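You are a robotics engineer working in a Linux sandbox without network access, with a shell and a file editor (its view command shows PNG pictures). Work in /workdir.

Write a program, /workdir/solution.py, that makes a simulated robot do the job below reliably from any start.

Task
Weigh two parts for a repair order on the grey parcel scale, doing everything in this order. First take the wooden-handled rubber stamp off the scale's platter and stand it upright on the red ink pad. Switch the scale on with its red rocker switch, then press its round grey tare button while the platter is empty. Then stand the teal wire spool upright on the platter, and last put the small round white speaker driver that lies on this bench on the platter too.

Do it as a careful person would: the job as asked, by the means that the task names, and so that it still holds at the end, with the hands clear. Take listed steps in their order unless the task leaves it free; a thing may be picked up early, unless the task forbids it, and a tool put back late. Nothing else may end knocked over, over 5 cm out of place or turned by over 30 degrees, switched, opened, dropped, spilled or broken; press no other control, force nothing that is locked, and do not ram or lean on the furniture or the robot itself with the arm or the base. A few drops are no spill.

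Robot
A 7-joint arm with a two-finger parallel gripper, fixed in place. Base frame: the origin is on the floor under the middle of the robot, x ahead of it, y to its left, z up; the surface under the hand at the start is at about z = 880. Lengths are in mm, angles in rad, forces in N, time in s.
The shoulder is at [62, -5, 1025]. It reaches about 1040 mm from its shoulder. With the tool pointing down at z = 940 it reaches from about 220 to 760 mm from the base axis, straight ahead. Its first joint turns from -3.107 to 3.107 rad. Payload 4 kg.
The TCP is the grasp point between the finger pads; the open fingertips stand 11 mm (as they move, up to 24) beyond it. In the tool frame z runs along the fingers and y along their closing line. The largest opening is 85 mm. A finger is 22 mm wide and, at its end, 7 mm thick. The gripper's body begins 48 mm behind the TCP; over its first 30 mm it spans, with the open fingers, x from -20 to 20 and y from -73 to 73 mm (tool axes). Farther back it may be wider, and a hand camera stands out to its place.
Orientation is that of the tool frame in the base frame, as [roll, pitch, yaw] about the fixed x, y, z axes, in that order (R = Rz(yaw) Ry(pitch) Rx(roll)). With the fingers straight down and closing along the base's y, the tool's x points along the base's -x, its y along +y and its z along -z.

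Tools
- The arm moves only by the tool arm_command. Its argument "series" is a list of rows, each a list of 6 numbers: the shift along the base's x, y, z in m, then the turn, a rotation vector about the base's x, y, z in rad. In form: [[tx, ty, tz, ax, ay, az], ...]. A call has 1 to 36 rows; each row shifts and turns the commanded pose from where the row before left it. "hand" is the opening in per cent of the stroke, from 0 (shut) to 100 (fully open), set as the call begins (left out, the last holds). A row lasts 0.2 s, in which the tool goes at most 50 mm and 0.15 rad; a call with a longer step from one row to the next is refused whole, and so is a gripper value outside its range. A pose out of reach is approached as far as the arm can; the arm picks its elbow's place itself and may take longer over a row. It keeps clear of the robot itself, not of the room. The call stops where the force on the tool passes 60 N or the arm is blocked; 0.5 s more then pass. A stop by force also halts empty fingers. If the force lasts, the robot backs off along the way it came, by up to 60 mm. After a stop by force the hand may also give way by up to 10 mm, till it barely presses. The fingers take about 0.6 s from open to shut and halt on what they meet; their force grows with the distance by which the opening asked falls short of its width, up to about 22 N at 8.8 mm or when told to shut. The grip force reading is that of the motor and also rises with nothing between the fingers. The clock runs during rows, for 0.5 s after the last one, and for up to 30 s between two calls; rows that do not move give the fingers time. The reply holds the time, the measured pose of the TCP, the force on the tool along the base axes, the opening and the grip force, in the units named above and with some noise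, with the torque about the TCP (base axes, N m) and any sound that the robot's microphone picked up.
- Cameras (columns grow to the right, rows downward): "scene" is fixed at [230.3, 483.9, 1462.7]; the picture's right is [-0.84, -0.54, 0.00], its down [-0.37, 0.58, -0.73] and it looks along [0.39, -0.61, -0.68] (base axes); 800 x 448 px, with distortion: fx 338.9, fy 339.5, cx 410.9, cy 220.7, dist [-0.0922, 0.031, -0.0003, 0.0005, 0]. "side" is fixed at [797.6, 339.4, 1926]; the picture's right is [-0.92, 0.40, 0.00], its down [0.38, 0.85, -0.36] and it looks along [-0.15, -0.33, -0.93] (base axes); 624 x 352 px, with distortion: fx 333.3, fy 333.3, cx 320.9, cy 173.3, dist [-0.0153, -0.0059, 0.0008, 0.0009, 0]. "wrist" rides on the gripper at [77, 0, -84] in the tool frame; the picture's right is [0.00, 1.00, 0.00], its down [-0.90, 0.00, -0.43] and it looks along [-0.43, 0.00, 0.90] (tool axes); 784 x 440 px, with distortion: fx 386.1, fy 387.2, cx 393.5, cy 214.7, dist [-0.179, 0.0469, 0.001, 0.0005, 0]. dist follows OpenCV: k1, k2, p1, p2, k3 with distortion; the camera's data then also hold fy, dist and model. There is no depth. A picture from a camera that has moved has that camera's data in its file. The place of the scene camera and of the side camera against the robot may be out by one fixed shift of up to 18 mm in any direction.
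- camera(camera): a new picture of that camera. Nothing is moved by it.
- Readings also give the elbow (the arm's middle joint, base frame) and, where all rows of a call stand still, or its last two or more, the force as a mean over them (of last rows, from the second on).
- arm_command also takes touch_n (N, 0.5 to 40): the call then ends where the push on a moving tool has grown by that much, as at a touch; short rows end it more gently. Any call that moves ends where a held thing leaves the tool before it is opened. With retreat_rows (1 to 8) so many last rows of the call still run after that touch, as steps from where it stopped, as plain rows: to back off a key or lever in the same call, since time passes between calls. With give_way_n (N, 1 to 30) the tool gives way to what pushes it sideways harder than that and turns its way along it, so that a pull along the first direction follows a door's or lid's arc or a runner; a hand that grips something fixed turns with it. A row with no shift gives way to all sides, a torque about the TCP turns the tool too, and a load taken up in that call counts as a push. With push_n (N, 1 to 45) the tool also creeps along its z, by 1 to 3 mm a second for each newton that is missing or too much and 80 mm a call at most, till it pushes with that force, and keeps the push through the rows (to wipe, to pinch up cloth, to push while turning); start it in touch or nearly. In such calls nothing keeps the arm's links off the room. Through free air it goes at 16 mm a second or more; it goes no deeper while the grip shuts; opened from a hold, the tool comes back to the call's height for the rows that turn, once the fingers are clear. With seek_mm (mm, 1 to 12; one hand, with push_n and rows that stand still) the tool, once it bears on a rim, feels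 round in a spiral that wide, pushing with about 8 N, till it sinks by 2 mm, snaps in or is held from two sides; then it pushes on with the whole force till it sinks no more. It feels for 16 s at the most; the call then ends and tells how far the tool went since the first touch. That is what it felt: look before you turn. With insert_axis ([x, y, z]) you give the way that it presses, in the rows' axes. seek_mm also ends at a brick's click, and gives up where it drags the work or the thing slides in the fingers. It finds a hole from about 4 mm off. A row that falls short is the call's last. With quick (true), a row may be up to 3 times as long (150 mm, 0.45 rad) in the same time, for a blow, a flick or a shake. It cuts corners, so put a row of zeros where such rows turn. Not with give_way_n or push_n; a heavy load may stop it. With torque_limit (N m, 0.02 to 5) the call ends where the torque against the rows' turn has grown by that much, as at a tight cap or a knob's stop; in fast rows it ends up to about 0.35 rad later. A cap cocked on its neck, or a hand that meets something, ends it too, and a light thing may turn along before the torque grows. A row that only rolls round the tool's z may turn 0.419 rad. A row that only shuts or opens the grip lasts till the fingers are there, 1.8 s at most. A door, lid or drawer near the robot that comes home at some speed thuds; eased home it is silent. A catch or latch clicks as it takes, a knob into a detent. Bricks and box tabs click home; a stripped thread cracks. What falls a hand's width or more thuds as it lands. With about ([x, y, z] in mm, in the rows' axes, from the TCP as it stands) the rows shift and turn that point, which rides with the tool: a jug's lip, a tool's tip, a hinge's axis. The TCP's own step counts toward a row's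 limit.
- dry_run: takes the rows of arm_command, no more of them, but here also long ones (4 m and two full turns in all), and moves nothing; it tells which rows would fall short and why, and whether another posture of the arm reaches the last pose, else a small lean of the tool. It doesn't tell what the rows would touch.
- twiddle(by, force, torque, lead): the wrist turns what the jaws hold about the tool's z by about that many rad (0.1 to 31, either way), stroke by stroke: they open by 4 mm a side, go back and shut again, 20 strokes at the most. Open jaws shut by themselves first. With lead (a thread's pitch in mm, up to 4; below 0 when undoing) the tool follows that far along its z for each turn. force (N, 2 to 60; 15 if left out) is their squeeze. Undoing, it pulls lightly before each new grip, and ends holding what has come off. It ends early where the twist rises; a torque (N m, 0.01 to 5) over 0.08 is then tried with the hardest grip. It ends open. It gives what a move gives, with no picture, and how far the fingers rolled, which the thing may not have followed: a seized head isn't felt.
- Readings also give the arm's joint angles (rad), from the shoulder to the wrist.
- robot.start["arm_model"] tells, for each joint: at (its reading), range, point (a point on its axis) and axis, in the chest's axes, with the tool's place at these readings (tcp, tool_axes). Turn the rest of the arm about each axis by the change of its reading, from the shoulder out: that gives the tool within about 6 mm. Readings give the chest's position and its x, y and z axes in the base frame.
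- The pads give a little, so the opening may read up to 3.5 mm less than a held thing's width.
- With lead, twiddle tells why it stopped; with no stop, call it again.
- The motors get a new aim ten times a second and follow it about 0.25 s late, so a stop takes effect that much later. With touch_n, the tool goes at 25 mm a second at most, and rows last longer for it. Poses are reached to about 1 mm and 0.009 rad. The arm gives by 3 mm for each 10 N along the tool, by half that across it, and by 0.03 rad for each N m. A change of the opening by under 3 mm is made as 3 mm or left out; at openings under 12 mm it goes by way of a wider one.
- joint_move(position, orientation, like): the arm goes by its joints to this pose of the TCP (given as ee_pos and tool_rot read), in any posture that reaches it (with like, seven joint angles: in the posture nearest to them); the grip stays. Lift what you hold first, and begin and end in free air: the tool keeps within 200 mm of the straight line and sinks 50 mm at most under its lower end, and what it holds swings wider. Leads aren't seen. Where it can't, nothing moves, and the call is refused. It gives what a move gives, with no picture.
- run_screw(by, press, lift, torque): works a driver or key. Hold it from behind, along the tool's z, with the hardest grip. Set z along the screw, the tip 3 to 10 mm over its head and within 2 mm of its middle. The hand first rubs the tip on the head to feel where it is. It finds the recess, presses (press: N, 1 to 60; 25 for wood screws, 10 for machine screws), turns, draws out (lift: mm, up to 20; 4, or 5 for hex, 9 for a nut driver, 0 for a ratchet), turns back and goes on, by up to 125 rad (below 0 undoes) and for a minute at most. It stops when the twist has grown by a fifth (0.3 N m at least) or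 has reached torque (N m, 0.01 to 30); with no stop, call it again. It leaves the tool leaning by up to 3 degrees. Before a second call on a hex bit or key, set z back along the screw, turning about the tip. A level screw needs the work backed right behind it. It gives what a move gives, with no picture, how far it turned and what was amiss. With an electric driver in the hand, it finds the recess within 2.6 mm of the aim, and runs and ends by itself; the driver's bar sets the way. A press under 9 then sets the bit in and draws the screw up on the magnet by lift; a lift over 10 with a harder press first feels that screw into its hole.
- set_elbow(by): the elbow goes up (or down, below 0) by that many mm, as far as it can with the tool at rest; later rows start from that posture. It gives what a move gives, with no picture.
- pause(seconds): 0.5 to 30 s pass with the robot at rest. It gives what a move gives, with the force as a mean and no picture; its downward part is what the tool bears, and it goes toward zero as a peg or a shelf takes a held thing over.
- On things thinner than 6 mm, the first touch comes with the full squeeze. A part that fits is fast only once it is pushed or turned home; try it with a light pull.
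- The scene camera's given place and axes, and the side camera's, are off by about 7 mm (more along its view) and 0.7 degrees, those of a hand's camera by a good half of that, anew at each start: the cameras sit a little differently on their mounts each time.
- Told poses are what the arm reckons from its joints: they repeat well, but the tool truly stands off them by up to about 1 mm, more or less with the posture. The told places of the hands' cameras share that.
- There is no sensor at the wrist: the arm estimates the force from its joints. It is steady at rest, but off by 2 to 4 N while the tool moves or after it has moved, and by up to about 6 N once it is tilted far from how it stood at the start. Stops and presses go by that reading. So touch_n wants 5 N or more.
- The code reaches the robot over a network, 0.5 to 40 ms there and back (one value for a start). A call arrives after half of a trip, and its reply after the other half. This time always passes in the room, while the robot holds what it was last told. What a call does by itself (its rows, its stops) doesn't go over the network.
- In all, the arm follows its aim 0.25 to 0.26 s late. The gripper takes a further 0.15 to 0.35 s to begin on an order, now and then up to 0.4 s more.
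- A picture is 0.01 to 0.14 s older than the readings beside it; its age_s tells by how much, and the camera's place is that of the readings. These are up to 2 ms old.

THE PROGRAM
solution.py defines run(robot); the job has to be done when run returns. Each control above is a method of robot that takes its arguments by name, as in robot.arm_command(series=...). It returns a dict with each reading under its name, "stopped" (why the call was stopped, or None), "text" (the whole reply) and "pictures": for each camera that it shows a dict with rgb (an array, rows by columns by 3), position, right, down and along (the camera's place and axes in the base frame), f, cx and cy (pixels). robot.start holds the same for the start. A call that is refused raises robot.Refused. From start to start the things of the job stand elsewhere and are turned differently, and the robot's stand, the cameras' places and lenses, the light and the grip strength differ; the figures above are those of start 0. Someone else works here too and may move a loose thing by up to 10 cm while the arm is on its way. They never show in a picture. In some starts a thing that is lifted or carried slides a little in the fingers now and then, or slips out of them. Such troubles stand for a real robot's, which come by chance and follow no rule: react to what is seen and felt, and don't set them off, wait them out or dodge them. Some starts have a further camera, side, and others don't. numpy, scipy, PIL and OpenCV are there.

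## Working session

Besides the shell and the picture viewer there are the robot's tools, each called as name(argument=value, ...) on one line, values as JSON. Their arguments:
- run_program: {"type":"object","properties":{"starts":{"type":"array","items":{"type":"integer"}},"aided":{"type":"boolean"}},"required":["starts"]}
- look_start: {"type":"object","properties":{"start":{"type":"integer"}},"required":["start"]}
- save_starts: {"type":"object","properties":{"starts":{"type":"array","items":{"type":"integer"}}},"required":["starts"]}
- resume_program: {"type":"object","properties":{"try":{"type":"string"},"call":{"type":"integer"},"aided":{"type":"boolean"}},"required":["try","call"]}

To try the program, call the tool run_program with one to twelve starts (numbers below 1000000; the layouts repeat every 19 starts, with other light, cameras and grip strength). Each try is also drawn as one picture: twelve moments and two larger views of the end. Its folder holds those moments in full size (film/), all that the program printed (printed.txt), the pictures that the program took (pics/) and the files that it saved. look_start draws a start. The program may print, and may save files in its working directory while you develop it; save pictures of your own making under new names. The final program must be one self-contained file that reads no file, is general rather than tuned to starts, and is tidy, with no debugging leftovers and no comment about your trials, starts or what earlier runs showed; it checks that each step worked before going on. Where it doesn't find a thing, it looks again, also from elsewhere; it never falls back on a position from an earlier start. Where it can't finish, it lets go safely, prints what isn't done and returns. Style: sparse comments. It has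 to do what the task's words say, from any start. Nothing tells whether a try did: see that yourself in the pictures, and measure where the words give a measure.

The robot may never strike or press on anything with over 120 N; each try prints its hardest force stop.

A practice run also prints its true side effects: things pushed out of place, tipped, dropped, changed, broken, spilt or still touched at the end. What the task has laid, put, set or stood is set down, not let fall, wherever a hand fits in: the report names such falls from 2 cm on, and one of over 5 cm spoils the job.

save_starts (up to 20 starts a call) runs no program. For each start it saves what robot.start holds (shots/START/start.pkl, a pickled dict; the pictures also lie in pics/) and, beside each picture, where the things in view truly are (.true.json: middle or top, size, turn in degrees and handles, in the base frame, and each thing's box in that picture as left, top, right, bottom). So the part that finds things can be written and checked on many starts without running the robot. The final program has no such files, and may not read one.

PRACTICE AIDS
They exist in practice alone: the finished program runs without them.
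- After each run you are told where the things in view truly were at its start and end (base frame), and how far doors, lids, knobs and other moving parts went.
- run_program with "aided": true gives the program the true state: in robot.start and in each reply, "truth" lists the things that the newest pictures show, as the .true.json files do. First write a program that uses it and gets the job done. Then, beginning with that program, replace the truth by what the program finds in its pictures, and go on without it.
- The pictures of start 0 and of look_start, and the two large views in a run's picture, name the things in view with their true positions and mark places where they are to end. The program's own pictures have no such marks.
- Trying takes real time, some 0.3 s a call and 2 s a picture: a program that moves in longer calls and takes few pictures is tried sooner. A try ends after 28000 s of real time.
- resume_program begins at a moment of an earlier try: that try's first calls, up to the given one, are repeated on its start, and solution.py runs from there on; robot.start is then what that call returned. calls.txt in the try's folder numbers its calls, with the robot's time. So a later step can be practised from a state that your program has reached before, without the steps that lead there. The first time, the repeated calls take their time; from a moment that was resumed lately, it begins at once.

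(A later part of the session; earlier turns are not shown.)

```bash
cd /workdir; cat > summ.py <<'E'
import pickle, json, glob, numpy as np
for i in range(19):
    s=pickle.load(open(f'shots/{i}/start.pkl','rb'))
    print('==',i,s['ee_pos'],s['tool_rot'],s['joint angles'],list(s['pictures']), s['chest position'])
    for c,p in s['pictures'].items():
        print('   ',c,p['position'],p['along'],p['f'],p['rgb'].shape)
    T={}
    for f in glob.glob(f'shots/{i}/pics/*.true.json'):
        for t in json.load(open(f))['things']:
            T.setdefault(t['name'],dict(t,cams=[]))['cams'].append(f.split('_')[-1][:-10])
    for n,t in sorted(T.items()):
        print('     ',n,{k:v for k,v in t.items() if k not in('name','box','moves','shut_open','tilt')})
E
python3 summ.py
```

```text
== 0 [371.9, -56.6, 1223.1] [-3.142, 0.0, 3.142] [0.295, 0.024, 0.501, 1.269, -0.012, 1.852, -2.937] ['scene', 'wrist', 'side'] [0.1, -0.1, 1025.1]
    scene [ 230.3  483.9 1462.7] [ 0.3937 -0.6136 -0.6844] 338.9 (448, 800, 3)
    wrist [ 295.1  -55.8 1307.4] [ 4.321e-01 -2.000e-04 -9.018e-01] 386.1 (440, 784, 3)
    side [ 797.6  339.4 1926. ] [-0.1461 -0.3316 -0.932 ] 333.3 (352, 624, 3)
      ink pad {'top': [682.0, 66.0, 894.0], 'size': [96.0, 58.0], 'yaw': 58.0, 'cams': ['wrist', 'side', 'scene']}
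      parcel scale platter {'top': [758.0, -170.0, 930.0], 'size': [270.0, 260.0], 'yaw': -90.0, 'cams': ['wrist', 'side', 'scene']}
      parcel scale power switch {'centre': [586.0, -270.0, 926.0], 'handles': [[574.0, -270.0, 930.0]], 'axis': [0.0, -1.0, 0.0], 'pivot': [586.0, -270.0, 925.0], 'now': -7.0, 'cams': ['wrist', 'side', 'scene']}
      parcel scale tare button {'centre': [593.0, -200.0, 928.0], 'handles': [[593.0, -200.0, 931.0]], 'axis': [0.0, 0.0, -1.0], 'now': -0.0, 'cams': ['wrist', 'side', 'scene']}
      rubber stamp {'centre': [678.0, -221.0, 969.0], 'size': [62.0, 32.0, 78.0], 'yaw': 18.0, 'foot_top_z': [930.0, 1008.0], 'handles': [[678.0, -221.0, 991.0]], 'cams': ['wrist', 'side', 'scene']}
      small 4 ohm driver {'centre': [639.0, 431.0, 897.0], 'size': [72.0, 72.0, 35.0], 'yaw': -91.0, 'foot_top_z': [880.0, 915.0], 'cams': ['wrist', 'side', 'scene']}
      teal wire spool {'centre': [436.0, 161.0, 907.0], 'size': [60.0, 58.0, 55.0], 'yaw': -53.0, 'foot_top_z': [880.0, 935.0], 'cams': ['wrist', 'side', 'scene']}
== 1 [243.1, 287.2, 1160.1] [3.142, 0.0, -3.142] [0.998, 0.065, 0.0, 1.426, 0.0, 1.651, 2.142] ['scene', 'wrist', 'side'] [0.1, -0.0, 1024.7]
    scene [ 397.   488.  1457.7] [-0.1166 -0.4596 -0.8804] 338.4 (448, 800, 3)
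    wrist [ 166.1  288.2 1244.5] [ 4.320e-01 -3.000e-04 -9.019e-01] 386.1 (440, 784, 3)
    side [ 480.9   23.5 1914.2] [ 0.0185  0.0081 -0.9998] 360.4 (352, 624, 3)
      ink pad {'top': [611.0, 211.0, 894.0], 'size': [96.0, 58.0], 'yaw': -74.0, 'cams': ['wrist', 'side', 'scene']}
      parcel scale platter {'top': [685.0, -32.0, 930.0], 'size': [270.0, 260.0], 'yaw': -90.0, 'cams': ['wrist', 'side', 'scene']}
      parcel scale power switch {'centre': [513.0, -132.0, 926.0], 'handles': [[501.0, -132.0, 930.0]], 'axis': [0.0, -1.0, 0.0], 'pivot': [513.0, -132.0, 925.0], 'now': -7.0, 'cams': ['wrist', 'side', 'scene']}
      parcel scale tare button {'centre': [520.0, -62.0, 928.0], 'handles': [[520.0, -62.0, 931.0]], 'axis': [0.0, 0.0, -1.0], 'now': -0.0, 'cams': ['wrist', 'side', 'scene']}
      rubber stamp {'centre': [770.0, -123.0, 969.0], 'size': [62.0, 32.0, 78.0], 'yaw': 156.0, 'foot_top_z': [930.0, 1008.0], 'handles': [[770.0, -123.0, 991.0]], 'cams': ['wrist', 'side', 'scene']}
      small 4 ohm driver {'centre': [663.0, 382.0, 897.0], 'size': [72.0, 72.0, 35.0], 'yaw': -73.0, 'foot_top_z': [880.0, 915.0], 'cams': ['wrist', 'side', 'scene']}
      spike blister pack {'centre': [500.0, 520.0, 888.0], 'size': [85.0, 110.0, 17.0], 'yaw': -96.0, 'foot_top_z': [880.0, 897.0], 'cams': ['wrist', 'side', 'scene']}
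      teal wire spool {'centre': [503.0, 173.0, 907.0], 'size': [60.0, 58.0, 55.0], 'yaw': -169.0, 'foot_top_z': [880.0, 935.0], 'cams': ['wrist', 'side', 'scene']}
== 2 [432.6, -67.0, 1160.1] [3.142, 0.0, 3.14] [0.4, 0.171, 0.731, 1.34, -0.115, 1.67, -2.829] ['scene', 'wrist', 'side'] [0.1, -0.0, 1024.9]
    scene [  68.4  641.4 1464.2] [ 0.7022 -0.3299 -0.6309] 403.3 (448, 800, 3)
    wrist [ 355.1  -67.8 1244.7] [ 4.316e-01  2.000e-04 -9.021e-01] 386.1 (440, 784, 3)
    side [ 331.3  288.  1918.7] [ 0.3281 -0.2461 -0.912 ] 446.1 (352, 624, 3)
      ink pad {'top': [447.0, 148.0, 894.0], 'size': [96.0, 58.0], 'yaw': -100.0, 'cams': ['wrist', 'wrist', 'side', 'side', 'scene', 'scene']}
      open gift carton left flap {'centre': [620.0, -404.0, 1022.0], 'handles': [[620.0, -389.0, 1044.0]], 'axis': [-1.0, 0.0, 0.0], 'pivot': [620.0, -425.0, 992.0], 'now': 125.0, 'cams': ['wrist', 'side', 'scene']}
      parcel scale {'centre': [739.0, -120.0, 905.0], 'size': [280.0, 340.0, 50.0], 'yaw': -90.0, 'foot_top_z': [880.0, 930.0], 'cams': ['wrist', 'side', 'scene']}
      parcel scale platter {'top': [774.0, -120.0, 930.0], 'size': [270.0, 260.0], 'yaw': -90.0, 'cams': ['wrist', 'side', 'scene']}
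      parcel scale power switch {'centre': [602.0, -220.0, 926.0], 'handles': [[590.0, -220.0, 930.0]], 'axis': [0.0, -1.0, 0.0], 'pivot': [602.0, -220.0, 925.0], 'now': -7.0, 'cams': ['wrist', 'side', 'scene']}
      parcel scale tare button {'centre': [609.0, -150.0, 928.0], 'handles': [[609.0, -150.0, 931.0]], 'axis': [0.0, 0.0, -1.0], 'now': -0.0, 'cams': ['wrist', 'side', 'scene']}
      rubber stamp {'centre': [858.0, -36.0, 969.0], 'size': [62.0, 32.0, 78.0], 'yaw': -132.0, 'foot_top_z': [930.0, 1008.0], 'handles': [[858.0, -36.0, 991.0]], 'cams': ['wrist', 'side', 'scene']}
      small 4 ohm driver {'centre': [791.0, 467.0, 897.0], 'size': [72.0, 72.0, 35.0], 'yaw': 109.0, 'foot_top_z': [880.0, 915.0], 'cams': ['wrist', 'side', 'scene']}
      teal wire spool {'centre': [640.0, 289.0, 907.0], 'size': [60.0, 58.0, 55.0], 'yaw': 115.0, 'foot_top_z': [880.0, 935.0], 'cams': ['wrist', 'side', 'scene']}
== 3 [370.8, 61.6, 1160.4] [-3.14, 0.002, -3.138] [-1.018, 0.356, -1.695, 1.459, 0.36, 1.719, 2.513] ['scene', 'wrist', 'side'] [0.0, 0.1, 1024.9]
    scene [ 233.  -632.9 1465.9] [ 0.4986  0.6567 -0.5658] 341.5 (448, 800, 3)
    wrist [ 293.3   61.1 1244.8] [ 4.319e-01  9.000e-04 -9.019e-01] 386.1 (440, 784, 3)
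    side [ 544.8   28.7 1982.7] [-0.1165  0.034  -0.9926] 340.6 (352, 624, 3)
      ink pad {'top': [636.0, 107.0, 894.0], 'size': [96.0, 58.0], 'yaw': 127.0, 'cams': ['wrist', 'wrist', 'side', 'side', 'scene', 'scene']}
      parcel scale {'centre': [600.0, -157.0, 905.0], 'size': [280.0, 340.0, 50.0], 'yaw': -90.0, 'foot_top_z': [880.0, 930.0], 'cams': ['wrist', 'side', 'scene']}
      parcel scale platter {'top': [635.0, -157.0, 930.0], 'size': [270.0, 260.0], 'yaw': -90.0, 'cams': ['wrist', 'side', 'scene']}
      parcel scale power switch {'centre': [463.0, -257.0, 926.0], 'handles': [[451.0, -257.0, 930.0]], 'axis': [0.0, -1.0, 0.0], 'pivot': [463.0, -257.0, 925.0], 'now': -7.0, 'cams': ['wrist', 'side', 'scene']}
      parcel scale tare button {'centre': [470.0, -187.0, 928.0], 'handles': [[470.0, -187.0, 931.0]], 'axis': [0.0, 0.0, -1.0], 'now': -0.0, 'cams': ['wrist', 'side', 'scene']}
      rubber stamp {'centre': [529.0, -151.0, 969.0], 'size': [62.0, 32.0, 78.0], 'yaw': -1.0, 'foot_top_z': [930.0, 1008.0], 'handles': [[529.0, -151.0, 991.0]], 'cams': ['wrist', 'side', 'scene']}
      small 4 ohm driver {'centre': [571.0, 441.0, 897.0], 'size': [72.0, 72.0, 35.0], 'yaw': -112.0, 'foot_top_z': [880.0, 915.0], 'cams': ['wrist', 'side', 'scene']}
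      teal wire spool {'centre': [377.0, 448.0, 907.0], 'size': [60.0, 58.0, 55.0], 'yaw': -42.0, 'foot_top_z': [880.0, 935.0], 'cams': ['wrist', 'side', 'scene']}
== 4 [356.5, -120.7, 1188.5] [-3.141, 0.002, 3.142] [-0.035, 0.014, 0.368, 1.389, -0.005, 1.738, -2.74] ['scene', 'wrist', 'side'] [0.0, -0.1, 1025.0]
    scene [ 399.9  485.7 1618.8] [-0.002  -0.5458 -0.8379] 345.4 (448, 800, 3)
    wrist [ 280.  -120.4 1272.7] [ 4.312e-01  7.000e-04 -9.023e-01] 386.1 (440, 784, 3)
    side [ 854.1  175.2 1870.4] [-0.372  -0.0173 -0.9281] 422.4 (352, 624, 3)
      ink pad {'top': [497.0, 261.0, 894.0], 'size': [96.0, 58.0], 'yaw': 102.0, 'cams': ['wrist', 'side', 'scene']}
      open gift carton left flap {'centre': [620.0, -354.0, 1022.0], 'handles': [[620.0, -339.0, 1044.0]], 'axis': [-1.0, 0.0, 0.0], 'pivot': [620.0, -375.0, 992.0], 'now': 125.0, 'cams': ['wrist', 'side', 'scene']}
      parcel scale {'centre': [650.0, 10.0, 905.0], 'size': [280.0, 340.0, 50.0], 'yaw': -90.0, 'foot_top_z': [880.0, 930.0], 'cams': ['wrist', 'side', 'scene']}
      parcel scale platter {'top': [685.0, 10.0, 930.0], 'size': [270.0, 260.0], 'yaw': -90.0, 'cams': ['wrist', 'side', 'scene']}
      parcel scale power switch {'centre': [513.0, -90.0, 926.0], 'handles': [[501.0, -90.0, 930.0]], 'axis': [0.0, -1.0, 0.0], 'pivot': [513.0, -90.0, 925.0], 'now': -7.0, 'cams': ['wrist', 'side', 'scene']}
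      parcel scale tare button {'centre': [520.0, -20.0, 928.0], 'handles': [[520.0, -20.0, 931.0]], 'axis': [0.0, 0.0, -1.0], 'now': -0.0, 'cams': ['wrist', 'side', 'scene']}
      rubber stamp {'centre': [753.0, -62.0, 969.0], 'size': [62.0, 32.0, 78.0], 'yaw': 23.0, 'foot_top_z': [930.0, 1008.0], 'handles': [[753.0, -62.0, 991.0]], 'cams': ['wrist', 'side', 'scene']}
      small 4 ohm driver {'centre': [665.0, 337.0, 897.0], 'size': [72.0, 72.0, 35.0], 'yaw': -145.0, 'foot_top_z': [880.0, 915.0], 'cams': ['wrist', 'side', 'scene']}
      teal wire spool {'centre': [624.0, 471.0, 907.0], 'size': [60.0, 58.0, 55.0], 'yaw': -150.0, 'foot_top_z': [880.0, 935.0], 'cams': ['wrist', 'side', 'scene']}
== 5 [233.4, -295.7, 1195.1] [-3.141, 0.0, -3.138] [-0.719, 0.075, 0.367, 1.306, -0.028, 1.765, -2.059] ['scene', 'wrist', 'side'] [-0.2, 0.2, 1025.0]
    scene [  58.3  481.  1464.8] [ 0.3172 -0.7274 -0.6085] 333.3 (448, 800, 3)
    wrist [ 155.7 -296.1 1279.7] [ 4.299e-01  5.000e-04 -9.028e-01] 386.1 (440, 784, 3)
    side [ 461.   278.7 1984.7] [-0.0027 -0.2881 -0.9576] 293.3 (352, 624, 3)
      ink pad {'top': [681.0, 56.0, 894.0], 'size': [96.0, 58.0], 'yaw': 122.0, 'cams': ['wrist', 'side', 'scene']}
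      open gift carton left flap {'centre': [620.0, -404.0, 1022.0], 'handles': [[620.0, -389.0, 1044.0]], 'axis': [-1.0, 0.0, 0.0], 'pivot': [620.0, -425.0, 992.0], 'now': 125.0, 'cams': ['wrist', 'side', 'scene']}
      parcel scale platter {'top': [685.0, -238.0, 930.0], 'size': [270.0, 260.0], 'yaw': -90.0, 'cams': ['wrist', 'side', 'scene']}
      parcel scale power switch {'centre': [513.0, -338.0, 926.0], 'handles': [[501.0, -338.0, 930.0]], 'axis': [0.0, -1.0, 0.0], 'pivot': [513.0, -338.0, 925.0], 'now': -7.0, 'cams': ['wrist', 'side', 'scene']}
      parcel scale tare button {'centre': [520.0, -268.0, 928.0], 'handles': [[520.0, -268.0, 931.0]], 'axis': [0.0, 0.0, -1.0], 'now': -0.0, 'cams': ['wrist', 'side', 'scene']}
      rubber stamp {'centre': [780.0, -258.0, 969.0], 'size': [62.0, 32.0, 78.0], 'yaw': 70.0, 'foot_top_z': [930.0, 1008.0], 'handles': [[780.0, -258.0, 991.0]], 'cams': ['wrist', 'side', 'scene']}
      small 4 ohm driver {'centre': [633.0, 420.0, 897.0], 'size': [72.0, 72.0, 35.0], 'yaw': -75.0, 'foot_top_z': [880.0, 915.0], 'cams': ['wrist', 'side', 'scene']}
      teal wire spool {'centre': [533.0, 355.0, 907.0], 'size': [60.0, 58.0, 55.0], 'yaw': 65.0, 'foot_top_z': [880.0, 935.0], 'cams': ['wrist', 'side', 'scene']}
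== 6 [400.1, 227.5, 1159.9] [3.14, -0.002, -3.142] [0.438, 0.243, -0.206, 1.22, 0.047, 1.684, 2.51] ['scene', 'wrist', 'side'] [-0.1, 0.1, 1024.8]
    scene [ 411.8 -633.6 1624.1] [ 0.4538  0.6262 -0.6339] 362.7 (448, 800, 3)
    wrist [ 324.   228.  1244.5] [ 0.4297  0.001  -0.903 ] 386.1 (440, 784, 3)
    side [ 671.3  -11.6 1906.1] [-0.1992  0.0141 -0.9799] 354.6 (352, 624, 3)
      blister sealer lever {'centre': [771.0, 224.0, 1196.0], 'handles': [[748.0, 224.0, 1254.0]], 'axis': [0.0, -1.0, 0.0], 'pivot': [810.0, 224.0, 1098.0], 'now': -0.0, 'cams': ['wrist', 'side', 'scene']}
      blister sealer power switch {'centre': [750.0, 365.0, 926.0], 'handles': [[737.0, 365.0, 930.0]], 'axis': [0.0, -1.0, 0.0], 'pivot': [750.0, 365.0, 925.0], 'now': -7.0, 'cams': ['wrist', 'side', 'scene']}
      blister sealer ram {'centre': [780.0, 280.0, 1028.0], 'axis': [0.0, 0.0, -1.0], 'now': -0.0, 'cams': ['wrist', 'side', 'scene']}
      ink pad {'top': [425.0, 150.0, 894.0], 'size': [96.0, 58.0], 'yaw': -68.0, 'cams': ['wrist', 'wrist', 'side', 'side', 'scene', 'scene']}
      parcel scale platter {'top': [708.0, -120.0, 930.0], 'size': [270.0, 260.0], 'yaw': -90.0, 'cams': ['wrist', 'side', 'scene']}
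      parcel scale power switch {'centre': [536.0, -220.0, 926.0], 'handles': [[524.0, -220.0, 930.0]], 'axis': [0.0, -1.0, 0.0], 'pivot': [536.0, -220.0, 925.0], 'now': -7.0, 'cams': ['wrist', 'side', 'scene']}
      parcel scale tare button {'centre': [543.0, -150.0, 928.0], 'handles': [[543.0, -150.0, 931.0]], 'axis': [0.0, 0.0, -1.0], 'now': -0.0, 'cams': ['wrist', 'side', 'scene']}
      rubber stamp {'centre': [701.0, -183.0, 969.0], 'size': [62.0, 32.0, 78.0], 'yaw': 157.0, 'foot_top_z': [930.0, 1008.0], 'handles': [[701.0, -183.0, 991.0]], 'cams': ['wrist', 'side', 'scene']}
      small 4 ohm driver {'centre': [612.0, 247.0, 897.0], 'size': [72.0, 72.0, 35.0], 'yaw': -13.0, 'foot_top_z': [880.0, 915.0], 'cams': ['wrist', 'side', 'scene']}
      spike blister pack {'centre': [450.0, 520.0, 888.0], 'size': [85.0, 110.0, 17.0], 'yaw': -96.0, 'foot_top_z': [880.0, 897.0], 'cams': ['wrist', 'side', 'scene']}
      teal wire spool {'centre': [411.0, 299.0, 907.0], 'size': [60.0, 58.0, 55.0], 'yaw': 85.0, 'foot_top_z': [880.0, 935.0], 'cams': ['wrist', 'side', 'scene']}
== 7 [349.1, -140.3, 1192.6] [-3.141, 0.0, -3.141] [-0.024, 0.019, 0.449, 1.372, -0.007, 1.752, -2.672] ['scene', 'wrist', 'side'] [0.1, -0.2, 1024.5]
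    scene [  56.   480.6 1624.1] [ 0.2279 -0.7414 -0.6312] 353.3 (448, 800, 3)
    wrist [ 272.8 -139.9 1277.1] [ 4.297e-01 -5.000e-04 -9.030e-01] 386.1 (440, 784, 3)
    side [ 526.9  242.4 1936.5] [-0.0448 -0.2377 -0.9703] 331.6 (352, 624, 3)
      ink pad {'top': [442.0, 244.0, 894.0], 'size': [96.0, 58.0], 'yaw': 20.0, 'cams': ['wrist', 'side', 'scene']}
      open gift carton left flap {'centre': [620.0, -354.0, 1022.0], 'handles': [[620.0, -339.0, 1044.0]], 'axis': [-1.0, 0.0, 0.0], 'pivot': [620.0, -375.0, 992.0], 'now': 125.0, 'cams': ['wrist', 'side', 'scene']}
      parcel scale {'centre': [650.0, -170.0, 905.0], 'size': [280.0, 340.0, 50.0], 'yaw': -90.0, 'foot_top_z': [880.0, 930.0], 'cams': ['wrist', 'side', 'scene']}
      parcel scale platter {'top': [685.0, -170.0, 930.0], 'size': [270.0, 260.0], 'yaw': -90.0, 'cams': ['wrist', 'side', 'scene']}
      parcel scale power switch {'centre': [513.0, -270.0, 926.0], 'handles': [[501.0, -270.0, 930.0]], 'axis': [0.0, -1.0, 0.0], 'pivot': [513.0, -270.0, 925.0], 'now': -7.0, 'cams': ['wrist', 'side', 'scene']}
      parcel scale tare button {'centre': [520.0, -200.0, 928.0], 'handles': [[520.0, -200.0, 931.0]], 'axis': [0.0, 0.0, -1.0], 'now': -0.0, 'cams': ['wrist', 'side', 'scene']}
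      rubber stamp {'centre': [641.0, -172.0, 969.0], 'size': [62.0, 32.0, 78.0], 'yaw': -108.0, 'foot_top_z': [930.0, 1008.0], 'handles': [[641.0, -172.0, 991.0]], 'cams': ['wrist', 'side', 'scene']}
      small 4 ohm driver {'centre': [661.0, 172.0, 897.0], 'size': [72.0, 72.0, 35.0], 'yaw': -169.0, 'foot_top_z': [880.0, 915.0], 'cams': ['wrist', 'side', 'scene']}
      teal wire spool {'centre': [634.0, 360.0, 907.0], 'size': [60.0, 58.0, 55.0], 'yaw': -121.0, 'foot_top_z': [880.0, 935.0], 'cams': ['wrist', 'side', 'scene']}
== 8 [372.8, -57.0, 1160.3] [3.141, 0.004, -3.138] [-2.189, -0.492, -1.229, 1.461, -0.482, 1.826, -2.269] ['scene', 'wrist', 'side'] [0.2, 0.1, 1024.8]
< truncated lines 103-137 >
...928.0], 'handles': [[520.0, -14.0, 931.0]], 'axis': [0.0, 0.0, -1.0], 'now': -0.0, 'cams': ['wrist', 'side', 'scene']}
      rubber stamp {'centre': [658.0, -64.0, 969.0], 'size': [62.0, 32.0, 78.0], 'yaw': -1.0, 'foot_top_z': [930.0, 1008.0], 'handles': [[658.0, -64.0, 991.0]], 'cams': ['wrist', 'side', 'scene']}
      small 4 ohm driver {'centre': [695.0, 261.0, 897.0], 'size': [72.0, 72.0, 35.0], 'yaw': 74.0, 'foot_top_z': [880.0, 915.0], 'cams': ['wrist', 'side', 'scene']}
      spike blister pack {'centre': [500.0, 570.0, 888.0], 'size': [85.0, 110.0, 17.0], 'yaw': -96.0, 'foot_top_z': [880.0, 897.0], 'cams': ['wrist', 'side', 'scene']}
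      teal wire spool {'centre': [405.0, 449.0, 907.0], 'size': [60.0, 58.0, 55.0], 'yaw': 66.0, 'foot_top_z': [880.0, 935.0], 'cams': ['wrist', 'side', 'scene']}
== 11 [332.4, 176.8, 1180.5] [3.142, 0.0, -3.141] [0.578, 0.031, 0.007, 1.398, 0.0, 1.712, 2.571] ['scene', 'wrist', 'side'] [-0.2, 0.0, 1024.9]
    scene [ 406.6  634.2 1460.9] [ 0.253  -0.6031 -0.7565] 374.2 (448, 800, 3)
    wrist [ 254.8  177.  1264.8] [ 4.315e-01  5.000e-04 -9.021e-01] 386.1 (440, 784, 3)
    side [ 581.7   -9.9 2010. ] [-0.1736  0.0066 -0.9848] 386.0 (352, 624, 3)
      blister sealer lever {'centre': [771.0, 174.0, 1196.0], 'handles': [[748.0, 174.0, 1254.0]], 'axis': [0.0, -1.0, 0.0], 'pivot': [810.0, 174.0, 1098.0], 'now': -0.0, 'cams': ['wrist', 'side', 'scene']}
      ink pad {'top': [534.0, 85.0, 894.0], 'size': [96.0, 58.0], 'yaw': -51.0, 'cams': ['wrist', 'wrist', 'side', 'side', 'scene', 'scene']}
      parcel scale platter {'top': [635.0, -204.0, 930.0], 'size': [270.0, 260.0], 'yaw': -90.0, 'cams': ['wrist', 'side', 'scene']}
      parcel scale power switch {'centre': [463.0, -304.0, 926.0], 'handles': [[451.0, -304.0, 930.0]], 'axis': [0.0, -1.0, 0.0], 'pivot': [463.0, -304.0, 925.0], 'now': -7.0, 'cams': ['wrist', 'side', 'scene']}
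      parcel scale tare button {'centre': [470.0, -234.0, 928.0], 'handles': [[470.0, -234.0, 931.0]], 'axis': [0.0, 0.0, -1.0], 'now': -0.0, 'cams': ['wrist', 'side', 'scene']}
      rubber stamp {'centre': [592.0, -237.0, 969.0], 'size': [62.0, 32.0, 78.0], 'yaw': 109.0, 'foot_top_z': [930.0, 1008.0], 'handles': [[592.0, -237.0, 991.0]], 'cams': ['wrist', 'side', 'scene']}
      small 4 ohm driver {'centre': [584.0, 479.0, 897.0], 'size': [72.0, 72.0, 35.0], 'yaw': 68.0, 'foot_top_z': [880.0, 915.0], 'cams': ['wrist', 'side', 'scene']}
      spike blister pack {'centre': [450.0, 470.0, 888.0], 'size': [85.0, 110.0, 17.0], 'yaw': -96.0, 'foot_top_z': [880.0, 897.0], 'cams': ['wrist', 'side', 'scene']}
      teal wire spool {'centre': [586.0, 266.0, 907.0], 'size': [60.0, 58.0, 55.0], 'yaw': -81.0, 'foot_top_z': [880.0, 935.0], 'cams': ['wrist', 'side', 'scene']}
== 12 [370.0, 69.1, 1160.1] [-3.142, 0.0, -3.141] [1.937, -0.297, 1.337, 1.511, 0.29, 1.695, 2.569] ['scene', 'wrist', 'side'] [-0.0, 0.2, 1024.8]
    scene [ 404.7 -631.9 1622.3] [ 0.1793  0.6906 -0.7006] 374.1 (448, 800, 3)
    wrist [ 293.4   68.8 1244.6] [ 4.289e-01  5.000e-04 -9.033e-01] 386.1 (440, 784, 3)
    side [ 774.5  182.8 2322. ] [-0.2437 -0.2087 -0.9471] 473.0 (352, 624, 3)
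      ink pad {'top': [694.0, -10.0, 894.0], 'size': [96.0, 58.0], 'yaw': 29.0, 'cams': ['wrist', 'wrist', 'side', 'side', 'scene', 'scene']}
      parcel scale platter {'top': [685.0, -261.0, 930.0], 'size': [270.0, 260.0], 'yaw': -90.0, 'cams': ['wrist', 'side', 'scene']}
      parcel scale power switch {'centre': [513.0, -361.0, 926.0], 'handles': [[501.0, -361.0, 930.0]], 'axis': [0.0, -1.0, 0.0], 'pivot': [513.0, -361.0, 925.0], 'now': -7.0, 'cams': ['wrist', 'side', 'scene']}
      parcel scale tare button {'centre': [520.0, -291.0, 928.0], 'handles': [[520.0, -291.0, 931.0]], 'axis': [0.0, 0.0, -1.0], 'now': -0.0, 'cams': ['wrist', 'side', 'scene']}
      rubber stamp {'centre': [607.0, -192.0, 969.0], 'size': [62.0, 32.0, 78.0], 'yaw': 168.0, 'foot_top_z': [930.0, 1008.0], 'handles': [[607.0, -192.0, 991.0]], 'cams': ['wrist', 'side', 'scene']}
      small 4 ohm driver {'centre': [430.0, 382.0, 897.0], 'size': [72.0, 72.0, 35.0], 'yaw': 56.0, 'foot_top_z': [880.0, 915.0], 'cams': ['wrist', 'side', 'scene']}
      teal wire spool {'centre': [430.0, 283.0, 907.0], 'size': [60.0, 58.0, 55.0], 'yaw': 90.0, 'foot_top_z': [880.0, 935.0], 'cams': ['wrist', 'side', 'scene']}
== 13 [279.7, -251.6, 1160.3] [-3.138, -0.002, -3.14] [-0.853, 0.047, 0.0, 1.443, 0.005, 1.648, -2.288] ['scene', 'wrist', 'side'] [-0.0, -0.0, 1024.7]
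    scene [ 397.2  483.9 1460.2] [-0.1101 -0.6152 -0.7807] 272.3 (448, 800, 3)
    wrist [ 202.6 -250.6 1244.9] [ 0.4273 -0.0034 -0.9041] 386.1 (440, 784, 3)
    side [ 558.4  -11.8 1995.1] [-0.0193  0.0251 -0.9995] 456.5 (352, 624, 3)
      ink pad {'top': [779.0, 18.0, 894.0], 'size': [96.0, 58.0], 'yaw': 26.0, 'cams': ['wrist', 'side', 'scene']}
      open gift carton left flap {'centre': [670.0, -354.0, 1022.0], 'handles': [[670.0, -339.0, 1044.0]], 'axis': [-1.0, 0.0, 0.0], 'pivot': [670.0, -375.0, 992.0], 'now': 125.0, 'cams': ['wrist', 'side', 'scene']}
      parcel scale platter {'top': [735.0, -201.0, 930.0], 'size': [270.0, 260.0], 'yaw': -90.0, 'cams': ['wrist', 'side', 'scene']}
      parcel scale power switch {'centre': [563.0, -301.0, 926.0], 'handles': [[551.0, -301.0, 930.0]], 'axis': [0.0, -1.0, 0.0], 'pivot': [563.0, -301.0, 925.0], 'now': -7.0, 'cams': ['wrist', 'side', 'scene']}
      parcel scale tare button {'centre': [570.0, -231.0, 928.0], 'handles': [[570.0, -231.0, 931.0]], 'axis': [0.0, 0.0, -1.0], 'now': -0.0, 'cams': ['wrist', 'side', 'scene']}
      rubber stamp {'centre': [769.0, -184.0, 969.0], 'size': [62.0, 32.0, 78.0], 'yaw': 34.0, 'foot_top_z': [930.0, 1008.0], 'handles': [[769.0, -184.0, 991.0]], 'cams': ['wrist', 'side', 'scene']}
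      small 4 ohm driver {'centre': [700.0, 404.0, 897.0], 'size': [72.0, 72.0, 35.0], 'yaw': 146.0, 'foot_top_z': [880.0, 915.0], 'cams': ['wrist', 'side', 'scene']}
      teal wire spool {'centre': [510.0, 245.0, 907.0], 'size': [60.0, 58.0, 55.0], 'yaw': -155.0, 'foot_top_z': [880.0, 935.0], 'cams': ['wrist', 'side', 'scene']}
== 14 [361.0, 284.2, 1160.3] [3.142, 0.0, 3.142] [0.73, 0.246, -0.031, 1.21, 0.007, 1.688, 2.382] ['scene', 'wrist', 'side'] [0.1, -0.0, 1024.7]
    scene [ 406.6 -631.6 1463.3] [ 0.2543  0.7027 -0.6645] 293.6 (448, 800, 3)
    wrist [ 285.   284.9 1244.8] [ 0.4298  0.0026 -0.9029] 386.1 (440, 784, 3)
    side [ 645.8   39.  1952.7] [-0.179   0.0492 -0.9826] 373.7 (352, 624, 3)
      ink pad {'top': [556.0, 205.0, 894.0], 'size': [96.0, 58.0], 'yaw': -146.0, 'cams': ['wrist', 'wrist', 'side', 'side', 'scene', 'scene']}
      parcel scale platter {'top': [630.0, -120.0, 930.0], 'size': [270.0, 260.0], 'yaw': -90.0, 'cams': ['wrist', 'side', 'scene']}
      parcel scale power switch {'centre': [458.0, -220.0, 926.0], 'handles': [[446.0, -220.0, 930.0]], 'axis': [0.0, -1.0, 0.0], 'pivot': [458.0, -220.0, 925.0], 'now': -7.0, 'cams': ['wrist', 'side', 'scene']}
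      parcel scale tare button {'centre': [465.0, -150.0, 928.0], 'handles': [[465.0, -150.0, 931.0]], 'axis': [0.0, 0.0, -1.0], 'now': -0.0, 'cams': ['wrist', 'side', 'scene']}
      rubber stamp {'centre': [604.0, -215.0, 969.0], 'size': [62.0, 32.0, 78.0], 'yaw': 21.0, 'foot_top_z': [930.0, 1008.0], 'handles': [[604.0, -215.0, 991.0]], 'cams': ['wrist', 'side', 'scene']}
      small 4 ohm driver {'centre': [675.0, 441.0, 897.0], 'size': [72.0, 72.0, 35.0], 'yaw': 105.0, 'foot_top_z': [880.0, 915.0], 'cams': ['wrist', 'side', 'scene']}
      spike blister pack {'centre': [500.0, 520.0, 888.0], 'size': [85.0, 110.0, 17.0], 'yaw': -96.0, 'foot_top_z': [880.0, 897.0], 'cams': ['wrist', 'side', 'scene']}
      teal wire spool {'centre': [437.0, 144.0, 907.0], 'size': [60.0, 58.0, 55.0], 'yaw': -82.0, 'foot_top_z': [880.0, 935.0], 'cams': ['wrist', 'side', 'scene']}
== 15 [284.2, 246.4, 1160.2] [-3.141, 0.0, -3.142] [0.808, 0.047, -0.023, 1.445, 0.002, 1.649, 2.313] ['scene', 'wrist', 'side'] [0.1, 0.0, 1024.6]
    scene [ 391.7 -481.6 1464. ] [-0.3144  0.7022 -0.6388] 295.0 (448, 800, 3)
    wrist [ 206.5  245.9 1244.5] [ 4.300e-01 -7.000e-04 -9.029e-01] 386.1 (440, 784, 3)
    side [ 547.5  -51.2 1893.6] [-0.0513  0.0617 -0.9968] 332.2 (352, 624, 3)
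      ink pad {'top': [527.0, 245.0, 894.0], 'size': [96.0, 58.0], 'yaw': 130.0, 'cams': ['wrist', 'wrist', 'side', 'side', 'scene', 'scene']}
      parcel scale platter {'top': [685.0, -26.0, 930.0], 'size': [270.0, 260.0], 'yaw': -90.0, 'cams': ['wrist', 'side', 'scene']}
      parcel scale power switch {'centre': [513.0, -126.0, 926.0], 'handles': [[501.0, -126.0, 930.0]], 'axis': [0.0, -1.0, 0.0], 'pivot': [513.0, -126.0, 925.0], 'now': -7.0, 'cams': ['wrist', 'side', 'scene']}
      parcel scale tare button {'centre': [520.0, -56.0, 928.0], 'handles': [[520.0, -56.0, 931.0]], 'axis': [0.0, 0.0, -1.0], 'now': -0.0, 'cams': ['wrist', 'side', 'scene']}
      rubber stamp {'centre': [786.0, -134.0, 969.0], 'size': [62.0, 32.0, 78.0], 'yaw': 80.0, 'foot_top_z': [930.0, 1008.0], 'handles': [[786.0, -134.0, 991.0]], 'cams': ['wrist', 'side', 'scene']}
      small 4 ohm driver {'centre': [681.0, 367.0, 897.0], 'size': [72.0, 72.0, 35.0], 'yaw': 89.0, 'foot_top_z': [880.0, 915.0], 'cams': ['wrist', 'side', 'scene']}
      spike blister pack {'centre': [500.0, 520.0, 888.0], 'size': [85.0, 110.0, 17.0], 'yaw': -96.0, 'foot_top_z': [880.0, 897.0], 'cams': ['wrist', 'side', 'scene']}
      teal wire spool {'centre': [550.0, 395.0, 907.0], 'size': [60.0, 58.0, 55.0], 'yaw': -10.0, 'foot_top_z': [880.0, 935.0], 'cams': ['wrist', 'side', 'scene']}
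== 16 [357.8, 115.5, 1186.3] [3.141, 0.0, -3.14] [0.367, 0.023, 0.0, 1.388, 0.0, 1.733, 2.777] ['scene', 'wrist', 'side'] [0.0, -0.1, 1024.8]
    scene [ 412.6  485.3 1463.1] [ 0.4824 -0.5617 -0.6722] 372.5 (448, 800, 3)
    wrist [ 281.7  115.  1270.8] [ 0.4306  0.0014 -0.9026] 386.1 (440, 784, 3)
    side [ 736.4   97.9 1910.9] [-0.288  -0.1005 -0.9523] 370.9 (352, 624, 3)
      ink pad {'top': [557.0, 156.0, 894.0], 'size': [96.0, 58.0], 'yaw': 162.0, 'cams': ['wrist', 'wrist', 'side', 'side', 'scene', 'scene']}
      parcel scale platter {'top': [652.0, -120.0, 930.0], 'size': [270.0, 260.0], 'yaw': -90.0, 'cams': ['wrist', 'side', 'scene']}
      parcel scale power switch {'centre': [480.0, -220.0, 926.0], 'handles': [[468.0, -220.0, 930.0]], 'axis': [0.0, -1.0, 0.0], 'pivot': [480.0, -220.0, 925.0], 'now': -7.0, 'cams': ['wrist', 'side', 'scene']}
      parcel scale tare button {'centre': [487.0, -150.0, 928.0], 'handles': [[487.0, -150.0, 931.0]], 'axis': [0.0, 0.0, -1.0], 'now': -0.0, 'cams': ['wrist', 'side', 'scene']}
      rubber stamp {'centre': [584.0, -217.0, 969.0], 'size': [62.0, 32.0, 78.0], 'yaw': -98.0, 'foot_top_z': [930.0, 1008.0], 'handles': [[584.0, -217.0, 991.0]], 'cams': ['wrist', 'side', 'scene']}
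      small 4 ohm driver {'centre': [679.0, 365.0, 897.0], 'size': [72.0, 72.0, 35.0], 'yaw': -164.0, 'foot_top_z': [880.0, 915.0], 'cams': ['wrist', 'side', 'scene']}
      teal wire spool {'centre': [544.0, 278.0, 907.0], 'size': [60.0, 58.0, 55.0], 'yaw': 38.0, 'foot_top_z': [880.0, 935.0], 'cams': ['wrist', 'side', 'scene']}
== 17 [351.6, -133.5, 1160.1] [3.142, 0.0, 3.142] [-0.316, 0.014, 0.12, 1.48, -0.002, 1.648, -2.707] ['scene', 'wrist', 'side'] [0.1, 0.1, 1024.8]
    scene [ 232.   484.4 1463.4] [ 0.4563 -0.5949 -0.6617] 345.4 (448, 800, 3)
    wrist [ 275.4 -132.6 1244.8] [ 0.4312 -0.0012 -0.9022] 386.1 (440, 784, 3)
    side [ 771.3  271.4 1937.5] [-0.1911 -0.3023 -0.9339] 348.1 (352, 624, 3)
      ink pad {'top': [660.0, 85.0, 894.0], 'size': [96.0, 58.0], 'yaw': 133.0, 'cams': ['wrist', 'side', 'scene']}
      open gift carton left flap {'centre': [670.0, -354.0, 1022.0], 'handles': [[670.0, -339.0, 1044.0]], 'axis': [-1.0, 0.0, 0.0], 'pivot': [670.0, -375.0, 992.0], 'now': 125.0, 'cams': ['wrist', 'side', 'scene']}
      parcel scale {'centre': [700.0, -197.0, 905.0], 'size': [280.0, 340.0, 50.0], 'yaw': -90.0, 'foot_top_z': [880.0, 930.0], 'cams': ['wrist', 'side', 'scene']}
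      parcel scale platter {'top': [735.0, -197.0, 930.0], 'size': [270.0, 260.0], 'yaw': -90.0, 'cams': ['wrist', 'side', 'scene']}
      parcel scale power switch {'centre': [563.0, -297.0, 926.0], 'handles': [[551.0, -297.0, 930.0]], 'axis': [0.0, -1.0, 0.0], 'pivot': [563.0, -297.0, 925.0], 'now': -7.0, 'cams': ['wrist', 'side', 'scene']}
      parcel scale tare button {'centre': [570.0, -227.0, 928.0], 'handles': [[570.0, -227.0, 931.0]], 'axis': [0.0, 0.0, -1.0], 'now': -0.0, 'cams': ['wrist', 'side', 'scene']}
      rubber stamp {'centre': [677.0, -262.0, 969.0], 'size': [62.0, 32.0, 78.0], 'yaw': -78.0, 'foot_top_z': [930.0, 1008.0], 'handles': [[677.0, -262.0, 991.0]], 'cams': ['wrist', 'side', 'scene']}
      small 4 ohm driver {'centre': [515.0, 389.0, 897.0], 'size': [72.0, 72.0, 35.0], 'yaw': -128.0, 'foot_top_z': [880.0, 915.0], 'cams': ['wrist', 'side', 'scene']}
      teal wire spool {'centre': [680.0, 348.0, 907.0], 'size': [60.0, 58.0, 55.0], 'yaw': 104.0, 'foot_top_z': [880.0, 935.0], 'cams': ['wrist', 'side', 'scene']}
== 18 [233.0, 294.9, 1160.1] [-3.14, -0.002, 3.14] [1.028, 0.068, -0.007, 1.422, 0.0, 1.653, 2.105] ['scene', 'wrist', 'side'] [-0.1, 0.0, 1024.9]
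    scene [ 409.  -481.7 1464.3] [ 0.3437  0.6983 -0.6279] 373.5 (448, 800, 3)
    wrist [ 157.2  295.3 1244.6] [ 0.4286 -0.0018 -0.9035] 386.1 (440, 784, 3)
    side [ 505.6 -206.7 1886.5] [-0.0227  0.2919 -0.9562] 419.9 (352, 624, 3)
      ink pad {'top': [409.0, 253.0, 894.0], 'size': [96.0, 58.0], 'yaw': -115.0, 'cams': ['wrist', 'wrist', 'side', 'side', 'scene', 'scene']}
      parcel scale platter {'top': [685.0, -78.0, 930.0], 'size': [270.0, 260.0], 'yaw': -90.0, 'cams': ['wrist', 'side', 'scene']}
      parcel scale power switch {'centre': [513.0, -178.0, 926.0], 'handles': [[501.0, -178.0, 930.0]], 'axis': [0.0, -1.0, 0.0], 'pivot': [513.0, -178.0, 925.0], 'now': -7.0, 'cams': ['wrist', 'side', 'scene']}
      parcel scale tare button {'centre': [520.0, -108.0, 928.0], 'handles': [[520.0, -108.0, 931.0]], 'axis': [0.0, 0.0, -1.0], 'now': -0.0, 'cams': ['wrist', 'side', 'scene']}
      rubber stamp {'centre': [616.0, 3.0, 969.0], 'size': [62.0, 32.0, 78.0], 'yaw': 41.0, 'foot_top_z': [930.0, 1008.0], 'handles': [[616.0, 3.0, 991.0]], 'cams': ['wrist', 'side', 'scene']}
      small 4 ohm driver {'centre': [534.0, 401.0, 897.0], 'size': [72.0, 72.0, 35.0], 'yaw': 73.0, 'foot_top_z': [880.0, 915.0], 'cams': ['wrist', 'side', 'scene']}
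      spike blister pack {'centre': [500.0, 520.0, 888.0], 'size': [85.0, 110.0, 17.0], 'yaw': -96.0, 'foot_top_z': [880.0, 897.0], 'cams': ['wrist', 'side', 'scene']}
      teal wire spool {'centre': [413.0, 388.0, 907.0], 'size': [60.0, 58.0, 55.0], 'yaw': -73.0, 'foot_top_z': [880.0, 935.0], 'cams': ['wrist', 'side', 'scene']}
```

```bash
cd /workdir; mkdir -p v; cat > mont.py <<'E'
import pickle, numpy as np, cv2
for cam in ['scene','wrist']:
  for k in range(0,19,6):
    ims=[]
    for i in range(k,min(k+6,19)):
        s=pickle.load(open(f'shots/{i}/start.pkl','rb'))
        im=cv2.resize(s['pictures'][cam]['rgb'][...,::-1],(800,448)).copy()
        cv2.putText(im,str(i),(10,30),0,1,(0,255,255),2)
        ims.append(im)
    while len(ims)<6: ims.append(ims[0]*0)
    cv2.imwrite(f'v/{cam}_{k}.png',np.vstack([np.hstack(ims[j:j+2]) for j in (0,2,4)]))
E
python3 mont.py
```

```text
(no output)
```

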